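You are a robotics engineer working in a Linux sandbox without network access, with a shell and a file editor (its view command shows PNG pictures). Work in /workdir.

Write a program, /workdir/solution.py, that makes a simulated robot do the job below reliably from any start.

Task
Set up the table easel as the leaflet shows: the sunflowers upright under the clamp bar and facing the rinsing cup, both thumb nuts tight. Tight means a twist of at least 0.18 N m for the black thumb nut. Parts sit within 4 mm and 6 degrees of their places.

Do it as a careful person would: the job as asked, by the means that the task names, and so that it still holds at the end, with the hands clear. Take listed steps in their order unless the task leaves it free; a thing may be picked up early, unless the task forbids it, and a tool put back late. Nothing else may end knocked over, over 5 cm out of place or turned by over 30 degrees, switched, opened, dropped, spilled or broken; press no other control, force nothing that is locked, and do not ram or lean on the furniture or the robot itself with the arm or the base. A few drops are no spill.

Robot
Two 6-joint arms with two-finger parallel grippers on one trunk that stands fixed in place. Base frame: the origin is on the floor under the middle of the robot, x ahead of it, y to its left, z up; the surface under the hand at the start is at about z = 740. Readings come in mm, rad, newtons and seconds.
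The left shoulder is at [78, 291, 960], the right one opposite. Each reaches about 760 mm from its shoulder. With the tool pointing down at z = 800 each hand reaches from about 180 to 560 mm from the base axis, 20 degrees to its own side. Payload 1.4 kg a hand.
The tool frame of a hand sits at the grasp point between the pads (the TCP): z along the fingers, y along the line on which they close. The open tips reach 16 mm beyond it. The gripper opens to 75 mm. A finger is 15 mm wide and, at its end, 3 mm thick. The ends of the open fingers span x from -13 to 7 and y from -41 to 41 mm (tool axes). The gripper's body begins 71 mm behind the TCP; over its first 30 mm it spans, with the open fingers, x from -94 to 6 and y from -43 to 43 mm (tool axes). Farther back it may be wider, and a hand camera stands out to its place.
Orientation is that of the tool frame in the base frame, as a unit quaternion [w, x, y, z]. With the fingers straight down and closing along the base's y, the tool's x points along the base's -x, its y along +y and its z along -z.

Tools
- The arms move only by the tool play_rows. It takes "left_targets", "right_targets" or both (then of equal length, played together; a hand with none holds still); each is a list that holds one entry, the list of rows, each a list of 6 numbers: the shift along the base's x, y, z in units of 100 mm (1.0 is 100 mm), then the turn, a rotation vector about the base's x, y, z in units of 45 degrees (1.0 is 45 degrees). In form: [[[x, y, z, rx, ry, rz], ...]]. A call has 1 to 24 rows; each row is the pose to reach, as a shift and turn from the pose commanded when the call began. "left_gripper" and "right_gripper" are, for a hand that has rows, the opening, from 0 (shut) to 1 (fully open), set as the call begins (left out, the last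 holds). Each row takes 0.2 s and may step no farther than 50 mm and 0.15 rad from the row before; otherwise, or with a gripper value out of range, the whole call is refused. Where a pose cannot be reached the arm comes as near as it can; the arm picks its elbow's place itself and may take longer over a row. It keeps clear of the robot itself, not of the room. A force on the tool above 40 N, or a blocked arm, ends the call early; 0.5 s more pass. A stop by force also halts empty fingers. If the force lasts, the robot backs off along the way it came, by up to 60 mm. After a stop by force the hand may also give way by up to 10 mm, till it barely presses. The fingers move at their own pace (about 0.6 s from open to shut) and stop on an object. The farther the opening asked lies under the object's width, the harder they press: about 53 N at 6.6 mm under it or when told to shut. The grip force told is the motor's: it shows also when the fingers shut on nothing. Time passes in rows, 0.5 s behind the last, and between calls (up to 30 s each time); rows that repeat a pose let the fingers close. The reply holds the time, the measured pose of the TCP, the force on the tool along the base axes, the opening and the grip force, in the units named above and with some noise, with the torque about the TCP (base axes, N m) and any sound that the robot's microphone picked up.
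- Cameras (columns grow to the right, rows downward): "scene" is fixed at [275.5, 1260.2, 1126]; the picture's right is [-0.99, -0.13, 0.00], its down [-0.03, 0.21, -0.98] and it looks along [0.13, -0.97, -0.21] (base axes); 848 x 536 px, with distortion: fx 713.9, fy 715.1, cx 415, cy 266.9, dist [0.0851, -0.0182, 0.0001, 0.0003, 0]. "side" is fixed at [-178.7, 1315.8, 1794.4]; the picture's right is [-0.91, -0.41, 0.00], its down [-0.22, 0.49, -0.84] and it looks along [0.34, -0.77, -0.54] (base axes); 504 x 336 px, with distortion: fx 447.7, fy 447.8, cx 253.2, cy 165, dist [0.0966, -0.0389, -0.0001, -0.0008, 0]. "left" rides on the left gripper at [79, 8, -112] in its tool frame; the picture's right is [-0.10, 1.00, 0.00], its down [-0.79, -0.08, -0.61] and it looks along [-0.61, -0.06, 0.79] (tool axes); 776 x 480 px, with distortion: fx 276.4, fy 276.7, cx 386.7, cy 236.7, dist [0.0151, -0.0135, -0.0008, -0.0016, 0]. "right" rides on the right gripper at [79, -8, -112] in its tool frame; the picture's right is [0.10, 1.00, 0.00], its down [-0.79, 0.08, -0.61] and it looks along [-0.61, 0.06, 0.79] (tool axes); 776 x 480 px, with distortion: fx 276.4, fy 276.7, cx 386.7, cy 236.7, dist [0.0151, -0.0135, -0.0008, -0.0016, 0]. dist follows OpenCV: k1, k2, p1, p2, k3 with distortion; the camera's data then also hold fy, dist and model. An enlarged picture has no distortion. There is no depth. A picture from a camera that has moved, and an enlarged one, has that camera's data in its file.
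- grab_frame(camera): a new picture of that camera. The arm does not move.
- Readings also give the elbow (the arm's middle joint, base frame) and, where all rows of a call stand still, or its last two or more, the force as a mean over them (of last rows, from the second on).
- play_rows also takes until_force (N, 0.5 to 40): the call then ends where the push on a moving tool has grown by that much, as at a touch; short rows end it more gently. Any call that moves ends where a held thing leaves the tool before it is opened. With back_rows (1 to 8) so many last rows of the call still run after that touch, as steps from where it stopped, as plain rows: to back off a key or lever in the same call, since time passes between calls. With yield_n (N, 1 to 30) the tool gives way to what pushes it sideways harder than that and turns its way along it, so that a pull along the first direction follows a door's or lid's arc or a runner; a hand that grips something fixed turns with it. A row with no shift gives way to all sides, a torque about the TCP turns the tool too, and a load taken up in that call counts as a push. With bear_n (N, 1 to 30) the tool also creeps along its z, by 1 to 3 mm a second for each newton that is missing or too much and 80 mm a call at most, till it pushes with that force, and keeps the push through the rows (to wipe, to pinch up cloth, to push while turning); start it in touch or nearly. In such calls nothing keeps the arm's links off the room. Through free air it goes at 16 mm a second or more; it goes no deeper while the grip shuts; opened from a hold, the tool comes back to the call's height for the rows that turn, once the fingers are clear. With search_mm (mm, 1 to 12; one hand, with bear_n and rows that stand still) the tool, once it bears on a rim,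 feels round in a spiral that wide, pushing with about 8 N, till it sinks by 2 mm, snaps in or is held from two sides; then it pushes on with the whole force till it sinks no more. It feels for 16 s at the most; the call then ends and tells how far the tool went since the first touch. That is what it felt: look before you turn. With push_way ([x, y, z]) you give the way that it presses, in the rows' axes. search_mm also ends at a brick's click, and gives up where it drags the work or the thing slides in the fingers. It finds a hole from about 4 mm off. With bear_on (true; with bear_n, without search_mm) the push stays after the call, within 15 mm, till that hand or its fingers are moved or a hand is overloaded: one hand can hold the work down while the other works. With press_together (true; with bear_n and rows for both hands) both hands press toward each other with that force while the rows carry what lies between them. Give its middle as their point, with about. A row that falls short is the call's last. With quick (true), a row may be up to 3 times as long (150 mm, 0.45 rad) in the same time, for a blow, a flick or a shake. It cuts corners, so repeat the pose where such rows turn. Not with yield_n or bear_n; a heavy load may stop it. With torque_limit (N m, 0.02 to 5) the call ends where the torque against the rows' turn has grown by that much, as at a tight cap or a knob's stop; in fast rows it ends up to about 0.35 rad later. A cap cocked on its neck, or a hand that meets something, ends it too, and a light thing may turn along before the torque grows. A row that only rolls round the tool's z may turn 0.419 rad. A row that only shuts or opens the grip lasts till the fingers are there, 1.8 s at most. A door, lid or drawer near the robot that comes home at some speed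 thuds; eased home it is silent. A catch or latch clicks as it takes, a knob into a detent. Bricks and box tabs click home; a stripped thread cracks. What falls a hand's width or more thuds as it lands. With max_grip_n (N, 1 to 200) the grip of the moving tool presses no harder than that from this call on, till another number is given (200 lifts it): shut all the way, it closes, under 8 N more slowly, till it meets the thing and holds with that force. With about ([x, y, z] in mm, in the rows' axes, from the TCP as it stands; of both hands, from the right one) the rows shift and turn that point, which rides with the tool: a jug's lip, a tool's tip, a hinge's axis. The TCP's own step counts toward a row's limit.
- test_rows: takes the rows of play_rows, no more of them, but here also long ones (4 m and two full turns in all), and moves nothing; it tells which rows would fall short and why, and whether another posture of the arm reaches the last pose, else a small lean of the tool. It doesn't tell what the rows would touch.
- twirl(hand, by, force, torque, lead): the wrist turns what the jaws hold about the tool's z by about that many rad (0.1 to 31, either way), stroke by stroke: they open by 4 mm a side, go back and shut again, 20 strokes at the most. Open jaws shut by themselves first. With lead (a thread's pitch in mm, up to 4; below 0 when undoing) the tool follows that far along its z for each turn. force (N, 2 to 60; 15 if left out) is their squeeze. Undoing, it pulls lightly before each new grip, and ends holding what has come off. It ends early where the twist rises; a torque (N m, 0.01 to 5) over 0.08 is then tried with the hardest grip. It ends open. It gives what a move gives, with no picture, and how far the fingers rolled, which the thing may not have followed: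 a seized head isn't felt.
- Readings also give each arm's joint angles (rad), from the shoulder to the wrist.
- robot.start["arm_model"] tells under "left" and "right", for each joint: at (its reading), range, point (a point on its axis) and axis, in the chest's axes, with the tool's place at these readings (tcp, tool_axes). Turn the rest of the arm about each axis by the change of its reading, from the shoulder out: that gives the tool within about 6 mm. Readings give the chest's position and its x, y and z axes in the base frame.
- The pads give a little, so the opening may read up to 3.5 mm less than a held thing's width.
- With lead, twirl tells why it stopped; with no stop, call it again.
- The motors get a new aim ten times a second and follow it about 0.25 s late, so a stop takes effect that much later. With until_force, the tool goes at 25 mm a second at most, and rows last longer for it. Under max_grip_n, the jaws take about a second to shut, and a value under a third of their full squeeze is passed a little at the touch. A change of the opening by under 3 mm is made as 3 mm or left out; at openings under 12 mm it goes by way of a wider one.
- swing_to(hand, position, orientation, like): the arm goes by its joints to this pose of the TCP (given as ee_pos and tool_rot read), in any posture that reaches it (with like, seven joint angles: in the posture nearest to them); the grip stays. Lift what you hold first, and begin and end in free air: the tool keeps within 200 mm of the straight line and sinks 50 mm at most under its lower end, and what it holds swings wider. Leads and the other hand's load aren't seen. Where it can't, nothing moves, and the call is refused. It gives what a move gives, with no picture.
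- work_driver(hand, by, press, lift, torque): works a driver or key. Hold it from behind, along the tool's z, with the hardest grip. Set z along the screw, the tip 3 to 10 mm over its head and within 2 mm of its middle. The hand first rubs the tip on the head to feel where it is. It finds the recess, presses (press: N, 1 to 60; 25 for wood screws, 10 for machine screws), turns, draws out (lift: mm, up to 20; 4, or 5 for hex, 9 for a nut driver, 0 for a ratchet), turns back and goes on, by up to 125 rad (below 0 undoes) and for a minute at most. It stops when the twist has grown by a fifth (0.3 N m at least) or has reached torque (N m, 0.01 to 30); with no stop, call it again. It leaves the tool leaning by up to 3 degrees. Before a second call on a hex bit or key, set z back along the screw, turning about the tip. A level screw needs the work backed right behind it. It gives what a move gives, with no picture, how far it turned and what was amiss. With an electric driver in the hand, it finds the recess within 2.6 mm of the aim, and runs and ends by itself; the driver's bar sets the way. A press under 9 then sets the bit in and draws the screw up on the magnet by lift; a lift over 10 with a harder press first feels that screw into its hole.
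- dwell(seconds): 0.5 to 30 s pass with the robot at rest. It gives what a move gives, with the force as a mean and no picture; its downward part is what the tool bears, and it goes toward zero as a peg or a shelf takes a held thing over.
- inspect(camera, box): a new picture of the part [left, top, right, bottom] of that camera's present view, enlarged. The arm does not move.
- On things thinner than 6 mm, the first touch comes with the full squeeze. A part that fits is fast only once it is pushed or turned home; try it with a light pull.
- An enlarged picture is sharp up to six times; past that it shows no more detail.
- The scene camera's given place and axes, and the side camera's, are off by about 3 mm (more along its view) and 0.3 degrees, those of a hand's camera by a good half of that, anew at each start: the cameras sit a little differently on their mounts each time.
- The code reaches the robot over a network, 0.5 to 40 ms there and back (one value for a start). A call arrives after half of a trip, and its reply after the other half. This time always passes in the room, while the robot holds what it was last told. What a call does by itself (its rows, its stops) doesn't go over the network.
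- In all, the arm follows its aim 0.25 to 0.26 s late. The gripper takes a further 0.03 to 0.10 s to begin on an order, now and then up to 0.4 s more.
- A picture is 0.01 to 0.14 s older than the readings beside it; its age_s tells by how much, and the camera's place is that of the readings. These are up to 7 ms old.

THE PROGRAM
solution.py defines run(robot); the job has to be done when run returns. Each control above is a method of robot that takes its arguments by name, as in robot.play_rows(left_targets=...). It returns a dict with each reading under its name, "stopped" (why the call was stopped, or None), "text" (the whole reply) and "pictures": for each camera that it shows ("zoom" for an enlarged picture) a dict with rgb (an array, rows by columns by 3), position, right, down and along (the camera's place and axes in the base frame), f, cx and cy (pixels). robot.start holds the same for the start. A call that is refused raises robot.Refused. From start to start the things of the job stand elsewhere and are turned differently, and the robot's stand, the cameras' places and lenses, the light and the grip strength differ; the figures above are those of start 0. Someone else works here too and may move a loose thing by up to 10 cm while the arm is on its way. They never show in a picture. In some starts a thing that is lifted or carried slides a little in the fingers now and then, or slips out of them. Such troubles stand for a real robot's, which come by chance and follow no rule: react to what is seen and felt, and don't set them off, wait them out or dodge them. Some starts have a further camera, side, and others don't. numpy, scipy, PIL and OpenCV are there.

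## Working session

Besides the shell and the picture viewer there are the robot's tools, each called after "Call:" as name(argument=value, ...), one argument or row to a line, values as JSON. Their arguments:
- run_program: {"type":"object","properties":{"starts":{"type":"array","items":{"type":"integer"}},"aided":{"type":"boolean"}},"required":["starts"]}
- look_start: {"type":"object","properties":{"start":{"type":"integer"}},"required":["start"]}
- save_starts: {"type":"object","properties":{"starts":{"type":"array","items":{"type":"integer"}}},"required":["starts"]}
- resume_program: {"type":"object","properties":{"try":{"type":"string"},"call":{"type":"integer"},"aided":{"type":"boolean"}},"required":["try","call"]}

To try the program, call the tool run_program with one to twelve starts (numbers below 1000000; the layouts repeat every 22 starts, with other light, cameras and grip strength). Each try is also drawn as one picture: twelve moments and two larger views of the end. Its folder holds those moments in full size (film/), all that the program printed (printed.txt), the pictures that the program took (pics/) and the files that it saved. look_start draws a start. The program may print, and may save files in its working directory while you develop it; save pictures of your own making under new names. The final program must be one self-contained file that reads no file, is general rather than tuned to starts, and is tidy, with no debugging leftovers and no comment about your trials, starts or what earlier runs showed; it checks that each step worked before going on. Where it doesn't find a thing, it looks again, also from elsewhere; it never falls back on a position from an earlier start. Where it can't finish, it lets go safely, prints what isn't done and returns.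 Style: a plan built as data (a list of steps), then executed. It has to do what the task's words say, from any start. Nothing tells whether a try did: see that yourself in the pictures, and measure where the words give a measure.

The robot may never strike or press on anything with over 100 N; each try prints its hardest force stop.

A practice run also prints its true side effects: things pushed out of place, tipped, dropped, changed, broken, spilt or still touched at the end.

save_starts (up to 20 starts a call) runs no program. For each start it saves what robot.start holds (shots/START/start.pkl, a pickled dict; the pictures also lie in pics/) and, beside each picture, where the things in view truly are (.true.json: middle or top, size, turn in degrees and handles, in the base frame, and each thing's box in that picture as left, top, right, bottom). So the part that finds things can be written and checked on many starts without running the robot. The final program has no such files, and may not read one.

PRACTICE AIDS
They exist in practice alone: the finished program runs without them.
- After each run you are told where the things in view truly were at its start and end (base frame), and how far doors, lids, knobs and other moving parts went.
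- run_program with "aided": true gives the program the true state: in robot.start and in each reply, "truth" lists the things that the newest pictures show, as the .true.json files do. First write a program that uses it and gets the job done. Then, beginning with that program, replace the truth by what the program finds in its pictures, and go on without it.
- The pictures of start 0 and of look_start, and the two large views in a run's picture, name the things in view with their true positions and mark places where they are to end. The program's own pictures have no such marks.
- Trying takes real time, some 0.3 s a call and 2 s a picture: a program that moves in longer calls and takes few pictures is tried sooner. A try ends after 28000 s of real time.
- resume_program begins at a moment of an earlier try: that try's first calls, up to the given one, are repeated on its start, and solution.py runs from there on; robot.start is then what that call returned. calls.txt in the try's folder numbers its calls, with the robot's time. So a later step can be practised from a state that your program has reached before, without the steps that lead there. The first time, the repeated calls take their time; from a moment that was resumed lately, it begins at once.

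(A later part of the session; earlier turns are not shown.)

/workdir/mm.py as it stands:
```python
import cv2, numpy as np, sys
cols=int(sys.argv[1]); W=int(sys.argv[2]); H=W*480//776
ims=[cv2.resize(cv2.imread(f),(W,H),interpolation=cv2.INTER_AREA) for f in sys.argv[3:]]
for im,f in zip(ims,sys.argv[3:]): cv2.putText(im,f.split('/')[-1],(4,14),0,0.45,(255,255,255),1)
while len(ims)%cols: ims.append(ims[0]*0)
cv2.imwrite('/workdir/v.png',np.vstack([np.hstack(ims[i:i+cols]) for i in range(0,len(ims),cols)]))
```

```bash
cd /workdir; cat src/i_sight.py; grep -n "canvas" src/b_shapes.py src/g_grasps.py src/h_plan.py src/h_site.py src/d_world.py src/e_space.py
```

```text
# ---------------------------------------------------------------- keeping an eye on the parts

Verdict = namedtuple("Verdict", "best found clear")


def tally(fits):
    """The numbers of edges that were found and that were expected."""
    return sum(fit.found * fit.expected for fit in fits), sum(fit.expected for fit in fits)


def verdict(parts, results):
    """How well pictures back some parts: the best share of edges found, their number, and whether that is clear."""
    pictures = [[result[part.name] for part in parts if part.name in result] for result in results]
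    fits = [fit for some in pictures for fit in some]
    if not fits:
        return Verdict(1.0, 0.0, True)
    found, expected = tally(fits)
    hit, whole = sum(fit.support for fit in fits) + np.diag(doubt(1.0, 1.0) ** -2)
    weakest = np.linalg.eigvals(np.linalg.solve(whole, hit)).real.min()
    best = max(np.divide(*tally(some)) for some in pictures if some)
    return Verdict(best, found, found > 0.78 * expected and weakest > 0.3)


def around(point, radius):
    return np.asarray(point) + radius * np.vstack([np.eye(3), -np.eye(3)])


def aimed(eyes, target):
    """Camera poses [eye, roll] that show the target above the fingers."""
    along = unit(target - eyes)
    right = unit(np.cross(along, EZ) + 1e-6)
    C = np.tile(np.eye(4), (len(eyes), 1, 1))
    C[:, :3] = np.stack([right, np.cross(along, right), along, eyes], -1)
    rolls = [pose(R=rot(EZ * roll) @ rot(EY * pan) @ rot(-EX * dip))
             for roll in np.arange(12) * math.pi / 6 for pan, dip in ((0, 0.25), (0, 0.5), (0.5, 0.25), (-0.5, 0.25))]
    return C[:, None] @ np.array(rolls)


class Eyes:
    """Checks and refines parts whose place is roughly known, in enlarged pictures."""

    def __init__(self, rig):
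        self.rig, self.world = rig, rig.world
        self.fixed = [camera for camera in ("scene", "side") if camera in self.world.lens]
        self.views = []

    def preview(self, camera, points, parts, q=None):
        """The box to enlarge around the points, and the edges of the parts that it should show."""
        world, lens = self.world, self.world.lens[camera]
        C = world.camera(camera) if q is None else world.tool(camera, q) @ world.mount[camera]
        box = lens.box(apply(inv(C), points))
        if box is None:
            return None, []
        view, screens = lens.enlarged(box), world.screens(camera, q)
        return box, [Edges(view, C, part.shape, world.place(part), besides(screens, part)) for part in parts]

    def watch(self, parts, cameras, points=None):
        """Look at the parts and refine their poses; returns those that should have shown and did not."""
        world, before, fits = self.world, self.world.remember(), []
        self.views = []
        if points is None:
            points = np.vstack([around(apply(world.place(p), p.shape.middle), p.shape.radius + 25) for p in parts])
        for camera in cameras:
            box, edges = self.preview(camera, points, [p for part in parts for p in world.assembly(part)])
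            if any(len(e) >= 14 for e in edges):
                self.views.append((self.rig.picture(camera, box), camera))
                fits.append(world.see(*self.views[-1]))
                for name, fit in fits[-1].items():
                    part = world.parts[name]
                    part.misses = part.misses + 1 if fit.found < 0.3 and part not in parts else 0
        verdicts = self.reconsider(parts, [verdict(world.assembly(part), fits) for part in parts], before)
        return [part for part, v in zip(parts, verdicts) if v.best < SEEN or not part.sure]

    def reconsider(self, parts, verdicts, before):
        """Go through the last pictures again, both ways, with more leeway for the parts that are in doubt."""
        world = self.world
        for size, way in ((4.0, 1), (4.0, -1), (10.0, 1), (10.0, -1)):
            doubtful = [(part, v) for part, v in zip(parts, verdicts) if not v.clear]
            if not doubtful:
                break
            kept = world.remember()
            world.recall(before)
            for part, _ in doubtful:
                self.widen(part, size)
            order = np.argsort(-sum(np.array(self.backing(part)) for part, _ in doubtful))
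            fits = [world.see(*self.views[k]) for k in order[::way]]
            second = [verdict(world.assembly(part), fits) for part in parts]
            margin = sum(2.0 + 0.05 * v.found for _, v in doubtful)
            if sum(v.found for v in second) > sum(v.found for v in verdicts) + margin:
                verdicts = second
            else:
                world.recall(kept)
        return verdicts

    def widen(self, part, size):
        """Allow that a part has moved by about `size` in the ways that are open to it."""
        world = self.world
        if isinstance(part.parent, str):
            world.loosen(part, doubt((size, 0.3, size), (0.5, 1.5 * size, 0.5)), world.tool(part.parent) @ pose(PAD))
            world.mistrust(part.parent, 4.0 * WOBBLE)
        elif part.parent:
            world.loosen(part, doubt((size if part.kind == "canvas" else 0.3, 0.3, size), (1.0, 1.0, 0.3)))
            self.widen(part.parent, size / 2)
        else:
            world.sway(size / 8 * (part.kind == "foot"))
            middle = pose(apply(world.place(part), part.shape.middle))
            world.loosen(part, doubt((size, size, 0), (0, 0, size / 2)), middle)

    def backing(self, part):
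        """For each of the last pictures: how many of the part's edges it shows, if it shows most of them."""
        parts = self.world.assembly(part)
        pictures = [[self.world.fit(view, camera, p)[1] for p in parts] for view, camera in self.views]
        return [tally([fit for fit in fits if fit and fit.found > 0.7])[0] for fits in pictures]

    def accept(self, part):
        """Refine a part from the last pictures, the clearest first, if they back its pose."""
        backing = self.backing(part)
        if max(backing, default=0.0) < 5:
            return False
        for k in np.argsort(backing)[::-1]:
            self.world.see(*self.views[k], [part])
        return True

    def information(self, camera, points, held, bases, q=None):
        """What a picture would tell of the held part's pose against the bases', about the middle of the points."""
        doubts, edges = [], self.preview(camera, points, [held] + bases, q)[1]
        for group in (slice(0, 1), slice(1, None)):
            H = np.diag(doubt(10.0, 10.0) ** -2)
            for part, e in list(zip([held] + bases, edges))[group]:
                lever = apply(self.world.place(part), part.shape.middle) - points.mean(0)
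                G = np.hstack([e.gradient[:, :3], e.gradient[:, 3:] + np.cross(lever, e.gradient[:, :3])])
                H = H + G.T @ (G * (e.share / e.noise ** 2)[:, None])
            doubts.append(np.linalg.inv(H))
        return np.linalg.inv(sum(doubts) + np.diag(doubt(0.1, 0.05) ** 2))

    def viewpoints(self, hand, target, distances, heights, keep_clear=()):
        """Postures, the easiest for each place, in which a hand's camera faces a target."""
        world = self.world
        eyes = np.array([target + d * np.array([math.cos(a) * math.cos(e), math.sin(a) * math.cos(e), math.sin(e)])
                         for d in distances for e in np.array(heights) * DEG for a in np.arange(18) * math.pi / 9])
        q = world.joints(hand, aimed(eyes, target) @ inv(world.mount[hand]))
        scores = np.minimum(slack(q), 0.25) - 0.02 * np.linalg.norm((q - world.q[hand]) * JOINT_COST, axis=-1)
        q = q[np.arange(len(q))[:, None], np.argsort(-scores, axis=1)[:, :3]].reshape(-1, 6)
        space = Space(world, hand, world.opening[hand])
        covers = [space.other] + [world.balls(OTHER[hand], posture) for posture in keep_clear]
        space.other = tuple(np.concatenate(column) for column in zip(*covers))
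        good = slack(q) > 0.08
        if good.any():
            good[good] = space.clearance(q[good]) > 28
        good = good.reshape(-1, 3)
        return q.reshape(-1, 3, 6)[good.any(1), good.argmax(1)[good.any(1)]]

    def best_viewpoints(self, hand, points, held, bases, keep_clear):
        """Postures for the free hand from which it sees best how the held part stands to the bases."""
        q = self.viewpoints(hand, points.mean(0), (230, 330), (0, 20, 45), keep_clear)
        known = sum(self.information(camera, points, held, bases) for camera in self.fixed + [OTHER[hand]]) / 2
        weights = np.array([1.0, 1.0, 0.3, 600.0, 600.0, 0.0 if held.kind in ("nut", "cup") else 3000.0])
        q = q[::1 + len(q) // 40]
        errors = [np.diag(np.linalg.inv(known + self.information(hand, points, held, bases, posture))) @ weights
                  for posture in q]
        return q[np.argsort(errors)[:3]]
src/b_shapes.py:170:                  canvas=Shape().box((-90, -7.5, 0), (90, 7.5, 130)),
src/g_grasps.py:18:             cup=[UPRIGHT, BACKWARD, INVERTED], block=[UPRIGHT], canvas=[UPRIGHT])
src/g_grasps.py:76:    elif kind == "canvas":
src/g_grasps.py:97:GRASPS = {kind: build_grasps(kind) for kind in ("foot", "post", "ledge", "canvas", "clamp", "head", "nut", "cup")}
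src/g_grasps.py:106:    canvas, top, tip = base + SHOULDER + 26 - LEDGE_GROOVE, base + POST_TOP, base + STUD_TOP
src/g_grasps.py:110:                canvas=((0, GROOVE_Y, canvas), [(canvas + LEDGE_GROOVE, 0.7)], ("ledge",)),
src/g_grasps.py:111:                clamp=((0, 0, canvas + 130 - CLAMP_GROOVE), [(tip, 2.5), (top, 0.5), (canvas + 130, None)], posts),
src/h_plan.py:15:    """How bad it is to put a part down on its way; the canvas would have to stand on its narrow edge."""
src/h_plan.py:16:    return 9.0 if part.kind == "canvas" else 2.2
src/h_plan.py:34:    return np.array((0, 7, -7, 13, -13, 19, -19, 25, -25) if part.kind == "canvas" else (0,)) * DEG
src/h_plan.py:38:    """How much higher a tipped canvas has to be lifted, since its block tips up with it."""
src/h_plan.py:258:        tried = [part.rest] if part.kind == "canvas" else [*spots[np.argsort(-room)[:20]], part.rest]
src/h_plan.py:306:        if part.kind in ("canvas", "nut", "cup"):
src/h_site.py:88:        awkward = (name for name in names if name != "canvas" and self.rating(site, name) < AWKWARD)
src/d_world.py:12:PARTS = dict(foot="foot", leaflet="leaflet", canvas="canvas", block="block", ledge="ledge", post1="post", post2="post",
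src/d_world.py:80:        return [part] + [p for p in self.present() if p.parent is part and p.fitted and p.kind != "canvas"]
src/d_world.py:268:        trust = 0.3 if part.kind in ("leaflet", "canvas") else 1.0
```

```bash
cd /workdir; ls runs/034_start59/pics | head -14; ls runs/034_start59/pics | wc -l; python3 mm.py 2 640 $(ls runs/034_start59/pics/*.png | head -8)
```

```text
000_left.json
000_left.png
000_right.json
000_right.png
000_scene.json
000_scene.png
000_side.json
000_side.png
001_left.json
001_left.png
002_right.json
002_right.png
003_scene.json
003_scene.png
610
```

View /workdir/v.png

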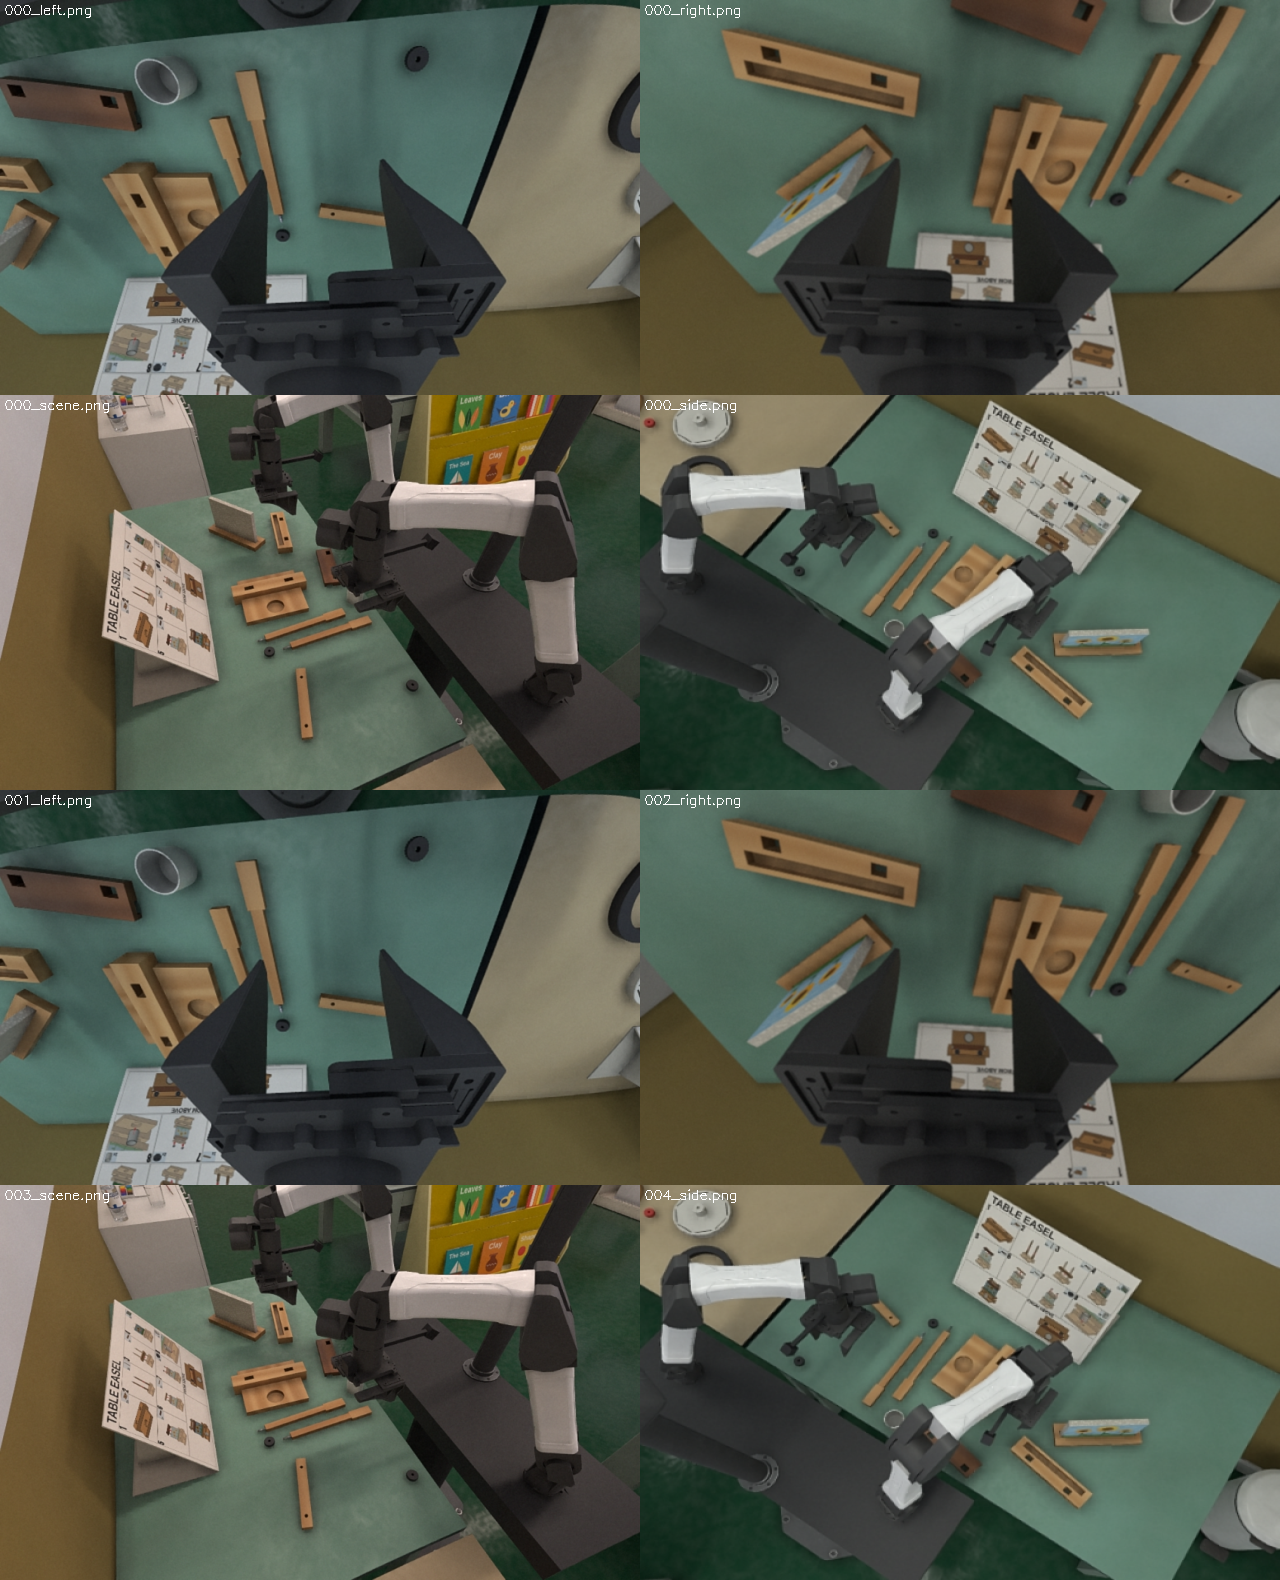

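```bash
cd /workdir; f=runs/034_start49/log.txt; n=$(grep -n "===== .*stand the canvas" $f | cut -d: -f1); sed -n "$n,\$p" $f | cut -c1-260 | head -70
```

```text
===== [240 262s 518r] stand the canvas in the ledge
[240 262s 518r] grasp canvas <right pad [-15.   0. 118.] z [-0.6  0.  -0.8] tilt 7 s -1.0>
     see 244 right foot:0.90 post1:0.96 post2:0.98 ledge:0.97 block:1.00 clamp:1.00 head:0.79 leaflet:0.66 canvas:0.89 nut1:0.71 nut2:0.65
     see 245 scene foot:0.92 post1:1.00 ledge:0.97 block:0.99 clamp:0.92 leaflet:0.70 canvas:0.94
     see 247 right foot:0.86 post1:1.00 post2:1.00 ledge:0.94 block:1.00 clamp:1.00 head:0.72 leaflet:0.57 canvas:0.98 nut1:0.65 nut2:0.68
     settle 2.23 
     grip 0 -> 14.5 29.8N t 280.9
   shut 14.5 29.8
     see 255 right foot:0.77 post1:0.87 post2:0.98 ledge:0.95 block:1.00 clamp:1.00 head:0.82 leaflet:0.34 canvas:1.00 cup:0.90 nut1:0.68 nut2:0.86
     see 256 scene foot:0.92 post1:1.00 ledge:0.99 block:0.97 clamp:0.99 leaflet:0.66 canvas:1.00 cup:1.00
   inhand [-3.98 -0.24 -2.61] [ 0.04  0.3  -0.05] foot [ 458.81 -122.43] -179.8 h -36.2 d [-118.23  229.46] r [ 4.72  3.55 66
[256 282s 534r] bring right
  [257] play_rows stopped: stopped in row 6 (right hand): the held thing left the tool; the commanded pose is now the measured one
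   STOPPED stopped in row 6 (right hand): the held thing left the tool; the commanded pose is now the measured one | aim [-140.   -0.   52. -131.   38.  121.] is [ 1. 28. 58. 61. 20. 46.] raw [0.021, 0.492, 0.0, 1.009, 1.065, 1.218, -0.808] poses 32 | time: 28
   TRAIL 257 right [-141.4  -28.7   -5.4 -191.5   18.2   74.5] lead [0. 0. 0. 0. 0. 0.] q [ 1. 28. 58. 61. 20. 46.]
     grip 29 -> 29.0 0.2N t 286.9
[258 287s 539r] lose canvas
stand the canvas in the ledge: the canvas slipped out of the fingers
[258 287s 539r] recover 0
     see 262 left post1:0.49 post2:1.00 ledge:0.95 block:0.71 leaflet:1.00
     see 262 right foot:0.18 post1:0.61 post2:0.87 ledge:0.90 head:0.85 leaflet:0.78 cup:0.84 nut2:0.76
     see 262 scene foot:0.47 post1:0.62 post2:0.70 ledge:0.71 block:0.83 clamp:0.96 head:0.80 leaflet:0.53 cup:0.81 nut1:0.76 nut2:0.70
     see 262 side foot:0.79 post1:0.74 post2:0.68 ledge:0.85 block:0.69 clamp:0.68 head:0.81 leaflet:0.94 cup:0.71 nut1:0.74 nut2:0.86
   scanned: foot[459,-97,760]-180 leaflet[806,-167,872]-89 canvas:? block[583,-330,749]-113 ledge[459,-111,819]-180 post1[519,-122,874]180 post2[399,-122,874]180 clamp[434,-289,749]118 head[417,252,747]19 cup[568,332,765]-4 nut1[284,310,747]-0 nut2[318,396,747
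     see 268 left post1:0.46 post2:1.00 ledge:0.95 block:0.71 leaflet:1.00
     see 268 right foot:0.10 post1:0.64 post2:0.87 ledge:0.90 head:0.85 leaflet:0.60 cup:0.89 nut2:0.76
     see 268 scene foot:0.50 post1:0.61 post2:0.70 ledge:0.71 block:0.83 clamp:0.95 head:0.80 leaflet:0.53 cup:0.84 nut1:0.76 nut2:0.70
     see 268 side foot:0.78 post1:0.73 post2:0.68 ledge:0.86 block:0.73 clamp:0.71 head:0.81 leaflet:0.90 cup:0.72 nut1:0.74 nut2:0.86
   scanned: foot[458,-97,760]-180 leaflet[806,-166,872]-89 canvas:? block[583,-330,749]-113 ledge[459,-111,819]-180 post1[519,-121,874]180 post2[399,-122,874]180 clamp[434,-289,749]118 head[417,253,747]19 cup[568,332,765]-4 nut1[283,310,747]-0 nut2[317,396,747
     see 276 left foot:0.89 post1:0.90 post2:0.80 ledge:0.97 block:0.64 clamp:0.87 head:0.76 leaflet:0.97 cup:0.82
     see 276 right foot:0.61 post1:0.60 post2:0.66 ledge:0.86 block:0.81 clamp:1.00 head:0.95 leaflet:0.86 cup:0.77
     see 276 scene foot:0.48 post1:0.63 post2:0.68 ledge:0.70 block:0.85 clamp:0.94 head:0.80 leaflet:0.52 cup:0.82 nut1:0.71 nut2:0.70
     see 276 side foot:0.78 post1:0.71 post2:0.68 ledge:0.87 block:0.68 clamp:0.71 head:0.81 leaflet:0.94 cup:0.72 nut1:0.74 nut2:0.73
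   scanned: foot[458,-97,760]-180 leaflet[806,-166,872]-89 canvas:? block[583,-330,749]-113 ledge[459,-110,819]-180 post1[519,-121,874]180 post2[398,-122,874]180 clamp[434,-288,749]118 head[417,253,747]19 cup[567,333,765]-4 nut1[283,311,747]-0 nut2[317,396,747
     see 282 left foot:0.90 ledge:1.00 head:0.98 leaflet:0.86 cup:0.86
     see 282 right foot:0.45 post1:0.69 post2:0.74 ledge:0.86 block:0.70 clamp:1.00 leaflet:0.86
     see 282 scene foot:0.49 post1:0.60 post2:0.68 ledge:0.71 block:0.84 clamp:0.96 head:0.80 leaflet:0.52 cup:0.80 nut1:0.72 nut2:0.70
     see 282 side foot:0.76 post1:0.74 post2:0.71 ledge:0.86 block:0.67 clamp:0.71 head:0.81 leaflet:0.94 cup:0.76 nut1:0.74 nut2:0.86
   scanned: foot[458,-96,760]-180 leaflet[806,-165,872]-89 canvas:? block[583,-329,749]-113 ledge[459,-110,819]-180 post1[519,-121,874]180 post2[398,-122,874]180 clamp[434,-288,749]118 head[417,253,747]19 cup[568,333,765]-4 nut1[283,311,747]-0 nut2[317,396,747
     see 289 left foot:0.94 post1:0.74 post2:0.79 ledge:0.96 block:0.80 clamp:0.77 leaflet:1.00 cup:0.78
     see 289 right foot:0.59 post1:0.74 post2:0.67 ledge:0.89 block:0.60 head:0.96 leaflet:0.90 cup:0.78
     see 289 scene foot:0.47 post1:0.65 post2:0.66 ledge:0.70 block:0.84 clamp:0.96 head:0.80 leaflet:0.52 cup:0.82 nut1:0.72 nut2:0.70
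     see 289 side foot:0.79 post1:0.74 post2:0.71 ledge:0.86 block:0.65 clamp:0.71 head:0.80 leaflet:0.95 cup:0.76 nut1:0.74 nut2:0.86
   scanned: foot[458,-96,760]-180 leaflet[806,-165,872]-89 canvas:? block[583,-329,749]-113 ledge[459,-110,819]-180 post1[519,-120,874]180 post2[398,-121,874]180 clamp[434,-288,749]118 head[417,253,747]19 cup[567,333,765]-4 nut1[283,311,747]-0 nut2[317,397,747
     see 294 left foot:0.94 post1:0.76 post2:0.88 ledge:0.96 block:0.79 clamp:0.75 leaflet:0.97 cup:0.73
     see 294 right foot:0.46 post1:0.84 post2:0.82 ledge:0.93 block:0.81 clamp:0.99 leaflet:0.52
     see 294 scene foot:0.48 post1:0.28 post2:0.69 ledge:0.71 block:0.85 clamp:0.95 head:0.78 leaflet:0.44 cup:0.81 nut1:0.72 nut2:0.70
     see 294 side foot:0.78 post1:0.74 post2:0.71 ledge:0.83 block:0.66 clamp:0.71 head:0.79 leaflet:0.96 cup:0.71 nut1:0.74 nut2:0.89
   scanned: foot[458,-96,760]-180 leaflet[806,-165,872]-89 canvas:? block[583,-329,749]-113 ledge[459,-110,819]-180 post1[519,-120,874]180 post2[398,-121,874]180 clamp[434,-288,749]118 head[417,254,747]19 cup[567,334,765]-4 nut1[283,311,747]0 nut2[317,397,747]
     see 301 left foot:0.94 post1:0.82 post2:0.90 ledge:0.94 block:0.79 clamp:0.73 leaflet:1.00 cup:0.75
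     see 301 right foot:0.50 post1:0.84 post2:0.88 ledge:0.91 block:0.79 clamp:0.99 leaflet:0.55
     see 301 scene foot:0.48 post1:0.28 post2:0.67 ledge:0.74 block:0.86 clamp:0.95 head:0.80 leaflet:0.34 cup:0.78 nut1:0.72 nut2:0.70
     see 301 side foot:0.78 post1:0.74 post2:0.71 ledge:0.83 block:0.66 clamp:0.71 head:0.81 leaflet:0.96 cup:0.73 nut1:0.77 nut2:0.89
   scanned: foot[458,-96,760]-180 leaflet[806,-165,872]-89 canvas:? block[583,-329,749]-113 ledge[458,-110,819]-180 post1[519,-120,874]180 post2[398,-121,874]180 clamp[434,-287,749]118 head[417,254,747]19 cup[567,334,765]-4 nut1[283,312,747]0 nut2[317,397,747]
stand the canvas in the ledge: cannot find the canvas
[303 314s 595r] recover 1
     see 307 left foot:0.93 post1:0.84 post2:0.91 ledge:0.95 block:0.81 clamp:0.72 leaflet:1.00 cup:0.77
     see 307 right foot:0.45 post1:0.75 post2:0.78 ledge:0.88 block:0.82 clamp:0.99 leaflet:0.71
     see 307 scene foot:0.49 post1:0.37 post2:0.68 ledge:0.74 block:0.86 clamp:0.95 head:0.79 leaflet:0.31 cup:0.79 nut1:0.72 nut2:0.70
     see 307 side foot:0.78 post1:0.74 post2:0.71 ledge:0.86 block:0.63 clamp:0.74 head:0.81 leaflet:0.95 cup:0.73 nut1:0.77 nut2:0.89
   scanned: foot[458,-96,760]-180 leaflet[806,-165,872]-89 canvas:? block[583,-329,749]-113 ledge[458,-110,819]-180 post1[518,-120,874]180 post2[398,-121,874]180 clamp[434,-287,749]118 head[417,254,747]19 cup[567,334,765]-4 nut1[283,312,747]0 nut2[317,397,747]
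     see 314 left foot:0.91 post1:0.87 post2:0.91 ledge:0.93 block:0.78 clamp:0.73 leaflet:1.00 cup:0.82
     see 314 right foot:0.44 post1:0.79 post2:0.74 ledge:0.88 block:0.81 clamp:0.99 leaflet:0.66
     see 314 scene foot:0.49 post1:0.28 post2:0.68 ledge:0.72 block:0.85 clamp:0.95 head:0.78 leaflet:0.30 cup:0.73 nut1:0.72 nut2:0.70
     see 314 side foot:0.78 post1:0.77 post2:0.71 ledge:0.86 block:0.67 clamp:0.68 head:0.80 leaflet:0.96 cup:0.71 nut1:0.77 nut2:0.89
   scanned: foot[458,-96,760]-180 leaflet[806,-164,872]-89 canvas:? block[582,-329,749]-113 ledge[458,-110,819]-180 post1[518,-120,874]180 post2[398,-121,874]180 clamp[434,-287,749]118 head[417,254,747]19 cup[567,334,765]-4 nut1[283,312,747]0 nut2[317,397,747]
     see 322 left foot:0.90 post1:0.85 post2:0.80 ledge:0.96 block:0.64 clamp:0.91 head:0.74 leaflet:0.96 cup:0.89
     see 322 right foot:0.57 post1:0.71 post2:0.47 ledge:0.69 block:0.80 clamp:1.00 head:0.93 leaflet:0.91 cup:0.79
     see 322 scene foot:0.51 post1:0.63 post2:0.71 ledge:0.71 block:0.87 clamp:0.95 head:0.80 leaflet:0.30 cup:0.82 nut1:0.76 nut2:0.70
     see 322 side foot:0.77 post1:0.69 post2:0.66 ledge:0.86 block:0.70 clamp:0.68 head:0.81 leaflet:0.96 cup:0.74 nut1:0.76 nut2:0.73
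```

```bash
cd /workdir; f=runs/034_start52/log.txt; n=$(grep -n "===== .*stand the canvas" $f | cut -d: -f1); sed -n "$n,\$p" $f | cut -c1-260 | head -50
```

```text
===== [265 258s 535r] stand the canvas in the ledge
[265 258s 535r] grasp canvas <right pad [ 15.   0. 118.] z [ 0.6  0.  -0.8] tilt 13 s -2.3>
     see 268 right block:0.96 clamp:0.99 canvas:1.00
     see 269 scene post1:1.00 post2:0.92 ledge:0.97 block:0.99 clamp:0.95 leaflet:0.97 canvas:0.99
     see 271 right block:1.00 clamp:0.98 canvas:0.99
     settle 1.66 
     grip 0 -> 14.6 26.6N t 274.4
   shut 14.6 26.6
     see 279 right clamp:0.94 canvas:0.98
     see 280 scene post1:0.97 post2:0.91 ledge:1.00 block:0.98 clamp:0.97 leaflet:1.00 canvas:0.99
   inhand [ 1.26 -0.09 -1.8 ] [-0.01 -0.01 -0.11] foot [363.88  90.38] 101.8 h -15.7 d [-433.01 -100.03] r [  1.95  20.06 
[280 276s 552r] bring right
[280 276s 552r] park left
[283 290s 565r] station left canvas arr(3, 6)
     see 285 scene foot:1.00 post2:0.99 ledge:1.00 block:0.97 clamp:0.99 canvas:0.98
     see 286 left foot:0.94 ledge:0.99 block:0.77 clamp:0.93 leaflet:0.46 canvas:0.92
     see 287 right foot:0.97 post1:0.87 post2:1.00 head:0.96 canvas:1.00 nut2:0.98
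     see 288 side foot:0.76 post1:0.95 post2:0.83 ledge:0.58 canvas:0.73
   inhand [ 1.37 -0.03 -2.55] [ 0.03  0.09 -0.14] foot [363.85  90.92] 101.8 h 49.0 d [-1.36 -4.63] r [-0.43  0.03 -0.53] 
## saved over_canvas at call 288
[288 294s 571r] align right canvas 14.80 0.70
     see 290 scene foot:1.00 post2:0.99 ledge:0.97 block:0.97 clamp:0.98 canvas:0.93
     see 291 left foot:0.96 post2:0.93 ledge:0.97 block:0.72 clamp:0.81 canvas:0.97
     see 292 right foot:1.00 post1:0.90 ledge:0.75 head:0.95 canvas:1.00 nut2:0.98
     see 293 side foot:0.76 post1:0.85 post2:0.88 ledge:0.55 canvas:0.74
   inhand [ 1.46 -0.07 -2.53] [ 0.06  0.17 -0.13] foot [363.88  90.8 ] 101.9 h 19.1 d [-0.09  0.9 ] r [ 0.22  0.22 -0.07] 
     settle 0.82 h 19.6 d [ 0.58 -0.24] r [-0.16 -0.13 -0.16] F [-1.  -1.8  0. ] M [-0.02 -0.01  0.  ]
[297 299s 579r] sink right canvas 17.80 10.00
     bear 2 -0N h 16.8 d [ 0.45 -1.19] r [-0.32 -0.18  0.04] F [2.7 2.3 0.2] M [0.01 0.   0.  ]
[298 300s 580r] sink right canvas 9.80 2.50
     bear 2 -0N h 15.7 d [ 0.08 -0.09] r [-0.15 -0.12  0.05] F [8.6 7.7 1.8] M [-0.05  0.   -0.04]
     bear 2 -0N h 16.2 d [ 0.5  -0.06] r [-0.21 -0.14  0.1 ] F [2.3 2.2 0.6] M [0.03 0.03 0.  ]
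     bear 9 1N h 12.7 d [ 0.92 -0.17] r [-0.15 -0.23  0.12] F [-3.6 -4.  -1.5] M [ 0.04 -0.01 -0.03]
     bear 2 -0N h 13.3 d [ 0.72 -1.26] r [-0.35 -0.36  0.  ] F [6.2 6.2 3.1] M [0.02 0.08 0.02]
     bear 9 1N h 12.2 d [ 1.03 -0.95] r [-0.26 -0.63  0.07] F [-2.  -1.2  0.2] M [ 0.07  0.01 -0.08]
     see 304 scene foot:0.99 post2:0.98 ledge:0.91 block:0.98 clamp:0.97 canvas:0.86
     see 305 left foot:0.96 post2:0.91 ledge:0.93 block:0.72 canvas:0.94
     see 306 right foot:1.00 post1:0.97 post2:1.00 ledge:1.00 head:0.96 canvas:0.97 nut2:0.93
     see 307 side foot:0.76 post1:0.92 post2:0.87 ledge:0.50 canvas:0.68
   inhand [ 3.41 -0.08 -0.16] [-0.04 -3.58 -0.07] foot [363.87  91.02] 101.9 h 8.7 d [ 8.96 -0.32] r [-0.35 -4.36  0.05] F
[307 307s 594r] sink right canvas 0 10.00
     bear 2 -0N h 13.4 d [ 8.26 -0.51] r [-0.67 -2.34  0.31] F [6.7 5.5 5.1] M [ 0.1   0.19 -0.03]
     bear 9 1N h 13.1 d [ 6.44 -0.64] r [-0.32 -1.71  0.27] F [-8.3 -7.6 -3.5] M [ 0.17  0.   -0.08]
     see 310 scene foot:1.00 post2:0.96 ledge:0.98 block:0.98 clamp:0.98 canvas:0.93
     see 311 left foot:0.97 post2:0.86 ledge:0.97 block:0.85 canvas:0.92
     see 312 right foot:1.00 post1:0.98 post2:1.00 ledge:1.00 head:0.96 canvas:0.94 nut2:0.84
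     see 313 side foot:0.76 post1:1.00 post2:0.82 ledge:0.41 canvas:0.64
   inhand [ 3.25 -0.08  0.2 ] [-0.1  -3.84  0.03] foot [363.96  90.87] 101.9 h 12.5 d [ 7.65 -0.14] r [-0.24 -1.88  0.19] 
     bear 9 2N h 14.5 d [ 6.87 -1.28] r [-0.16 -1.37  0.15] F [9.9 8.3 5. ] M [0.13 0.16 0.01]
     bear 9 3N h 11.9 d [5.3  0.41] r [ 0.11 -1.15  0.22] F [-8.3 -7.6 -0.9] M [ 0.18  0.01 -0.15]
```

View /workdir/runs/034_start49/film.png

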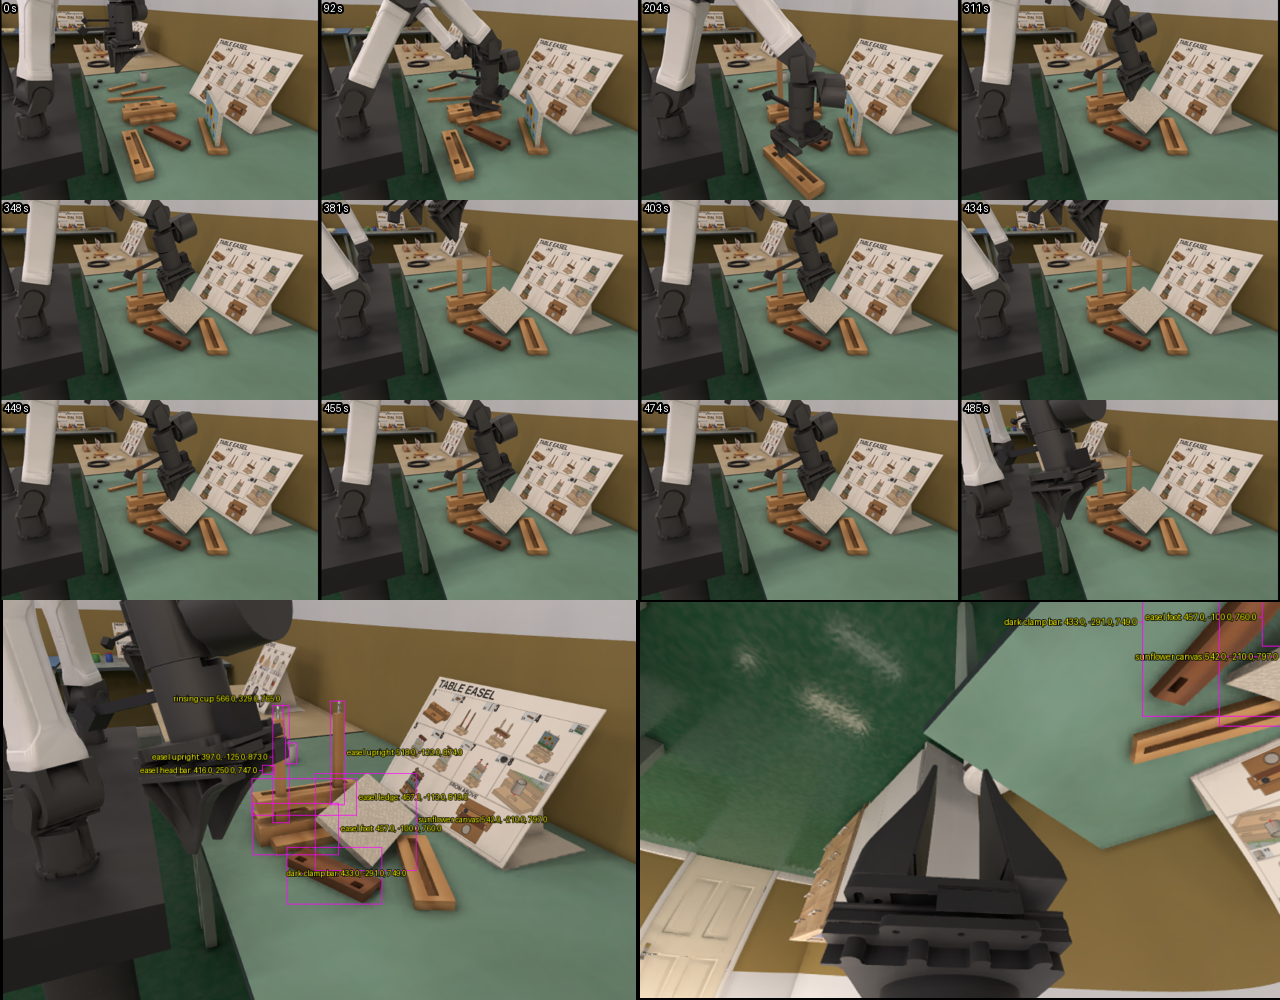

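```bash
cd /workdir; f=runs/034_start52/log.txt; n=$(grep -n "===== .*stand the canvas" $f | cut -d: -f1); sed -n "$((n+50)),\$p" $f | grep -v " see " | cut -c1-230 | head -60
```

```text
   inhand [ 3.38 -0.07 -0.03] [-0.21 -4.52  0.01] foot [364.01  90.92] 101.9 h 12.3 d [5.71 0.08] r [ 0.05 -1.85  0.22] F 
     bear 9 4N h 12.1 d [2.23 0.83] r [ 0.38 -1.05  0.13] F [8.9 5.9 7.1] M [ 0.13  0.18 -0.02]
     bear 9 4N h 10.0 d [-0.25  0.78] r [ 0.4  -0.58 -0.03] F [-7.5 -7.7  0.9] M [ 0.23  0.03 -0.01]
     bear 2 -0N h 10.0 d [-0.52  0.36] r [-0.09 -0.83 -0.21] F [5.9 2.6 4.4] M [-0.01  0.12  0.04]
     bear 9 1N h 10.2 d [-2.06  0.61] r [ 0.27 -0.24 -0.24] F [-5.8 -7.2 -1.1] M [ 0.07  0.   -0.02]
   inhand [ 3.31 -0.06  0.46] [-0.33 -8.27 -0.04] foot [363.97  91.04] 101.9 h 8.8 d [5.77 0.39] r [ 0.21 -3.92 -0.05] F [
     bear 9 2N h 14.0 d [ 6.85 -0.14] r [-0.11 -1.37  0.37] F [2.7 2.1 4.5] M [0.18 0.16 0.02]
     bear 9 3N h 10.8 d [6.48 0.07] r [-0.1  -1.38  0.37] F [-7.1 -6.1  0.2] M [ 0.23  0.06 -0.08]
   inhand [ 3.36 -0.03  0.8 ] [-0.36 -9.51  0.02] foot [363.95  91.09] 101.9 h 10.7 d [ 7.87 -0.23] r [-0.15 -2.58  0.06] 
stand the canvas in the ledge: the right arm cannot reach so far
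[333 329s 640r] recover 0
   scanned: foot[389,96,760]102 leaflet[780,-99,872]-91 canvas[386,102,892]102 block[565,-306,749]-92 ledge[375,94,819]102 post1[378,34,873]102 post2[353,151,873]102 clamp[379,-444,749]-59 head[506,455,747]29 cup[639,225,765]-3 nu
[337 329s 644r] lift_out right
make ready again: the right arm cannot reach so far
[337 329s 644r] recover 0
   scanned: foot[389,95,760]102 leaflet[780,-100,872]-91 canvas[386,101,893]102 block[564,-307,749]-92 ledge[375,94,819]102 post1[377,33,873]102 post2[353,150,873]102 clamp[378,-444,749]-59 head[506,454,747]29 cup[639,224,765]-5 n
[341 329s 647r] lift_out right
make ready again: the right arm cannot reach so far
[341 329s 647r] sink right canvas 0 10.00
     bear 2 -0N h 12.0 d [ 5.73 -0.46] r [-0.4  -2.05 -0.01] F [-4.6 -5.  -2. ] M [ 0.17  0.13 -0.07]
     bear 9 1N h 13.3 d [ 2.38 -1.6 ] r [-0.23 -0.94 -0.12] F [-8.  -8.4 -1.6] M [ 0.15  0.04 -0.05]
   inhand [ 2.54 -0.05  0.77] [-0.37 -9.63  0.07] foot [363.96  90.43] 101.8 h 13.8 d [4.49 0.14] r [-0.23 -1.    0.14] F 
stand the canvas in the ledge: the right arm cannot reach so far
[347 334s 656r] recover 1
   scanned: foot[389,95,760]102 leaflet[780,-101,872]-91 canvas[386,99,895]102 block[564,-308,749]-92 ledge[375,93,819]102 post1[378,32,873]102 post2[353,149,873]102 clamp[378,-445,749]-59 head[507,453,747]29 cup[639,224,765]-6 nu
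[351 334s 659r] lift_out right
make ready again: the right arm cannot reach so far
[351 334s 659r] recover 1
   scanned: foot[389,94,760]102 leaflet[780,-101,872]-91 canvas[387,98,895]102 block[564,-308,749]-92 ledge[376,92,819]102 post1[378,31,873]102 post2[353,149,873]101 clamp[378,-445,749]-59 head[507,453,747]29 cup[639,223,765]-6 nu
[355 334s 663r] lift_out right
make ready again: the right arm cannot reach so far
[355 334s 663r] align right canvas 14.80 0.70
   inhand [ 2.77 -0.09  0.93] [-0.37 -9.77  0.13] foot [364.12  89.36] 101.8 h 13.7 d [4.52 0.09] r [-0.26 -1.06  0.17] F 
stand the canvas in the ledge: the right arm cannot reach so far
[359 334s 666r] recover 2
   scanned: foot[389,94,760]102 leaflet[780,-102,872]-91 canvas[387,98,895]102 block[564,-309,749]-92 ledge[376,92,819]102 post1[377,31,873]102 post2[353,149,873]101 clamp[378,-446,749]-59 head[507,452,747]29 cup[639,222,765]-6 nu
[363 334s 669r] lift_out right
make ready again: the right arm cannot reach so far
[363 334s 669r] recover 2
   scanned: foot[389,94,760]102 leaflet[780,-103,872]-91 canvas[387,98,895]102 block[564,-309,749]-92 ledge[376,92,819]102 post1[378,31,873]102 post2[353,148,873]101 clamp[378,-446,749]-59 head[507,452,747]29 cup[639,222,765]-6 nu
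[367 334s 673r] lift_out right
make ready again: the right arm cannot reach so far
[367 334s 673r] align right canvas 14.80 0.70
   inhand [ 2.75 -0.11  0.88] [-0.37 -9.76  0.15] foot [364.22  88.76] 101.7 h 13.8 d [4.51 0.11] r [-0.26 -1.04  0.15] F 
stand the canvas in the ledge: the right arm cannot reach so far
[371 334s 676r] recover 3
   scanned: foot[389,94,760]102 leaflet[780,-103,872]-91 canvas[387,98,895]102 block[564,-309,749]-92 ledge[376,92,819]102 post1[378,31,873]102 post2[353,148,873]101 clamp[377,-446,749]-59 head[508,452,747]29 cup[639,222,765]-6 nu
[375 334s 678r] lift_out right
make ready again: the right arm cannot reach so far
[375 334s 678r] recover 3
   scanned: foot[389,93,760]102 leaflet[780,-103,872]-91 canvas[387,97,895]102 block[564,-309,749]-92 ledge[376,92,819]102 post1[378,30,873]102 post2[354,148,873]101 clamp[377,-446,749]-59 head[508,452,747]29 cup[640,222,765]-6 nu
[379 334s 682r] lift_out right
make ready again: the right arm cannot reach so far
[379 334s 682r] align right canvas 14.80 0.70
   inhand [ 2.72 -0.12  0.83] [-0.37 -9.74  0.16] foot [364.36  88.46] 101.7 h 13.8 d [4.48 0.11] r [-0.27 -1.02  0.14] F 
stand the canvas in the ledge: the right arm cannot reach so far
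[383 334s 684r] recover 4
   scanned: foot[389,93,760]102 leaflet[780,-103,872]-91 canvas[387,97,896]102 block[564,-310,749]-92 ledge[376,91,819]102 post1[378,30,873]102 post2[354,148,873]101 clamp[377,-447,749]-59 head[508,452,747]29 cup[640,221,765]-6 nu
[387 334s 687r] lift_out right
make ready again: the right arm cannot reach so far
```

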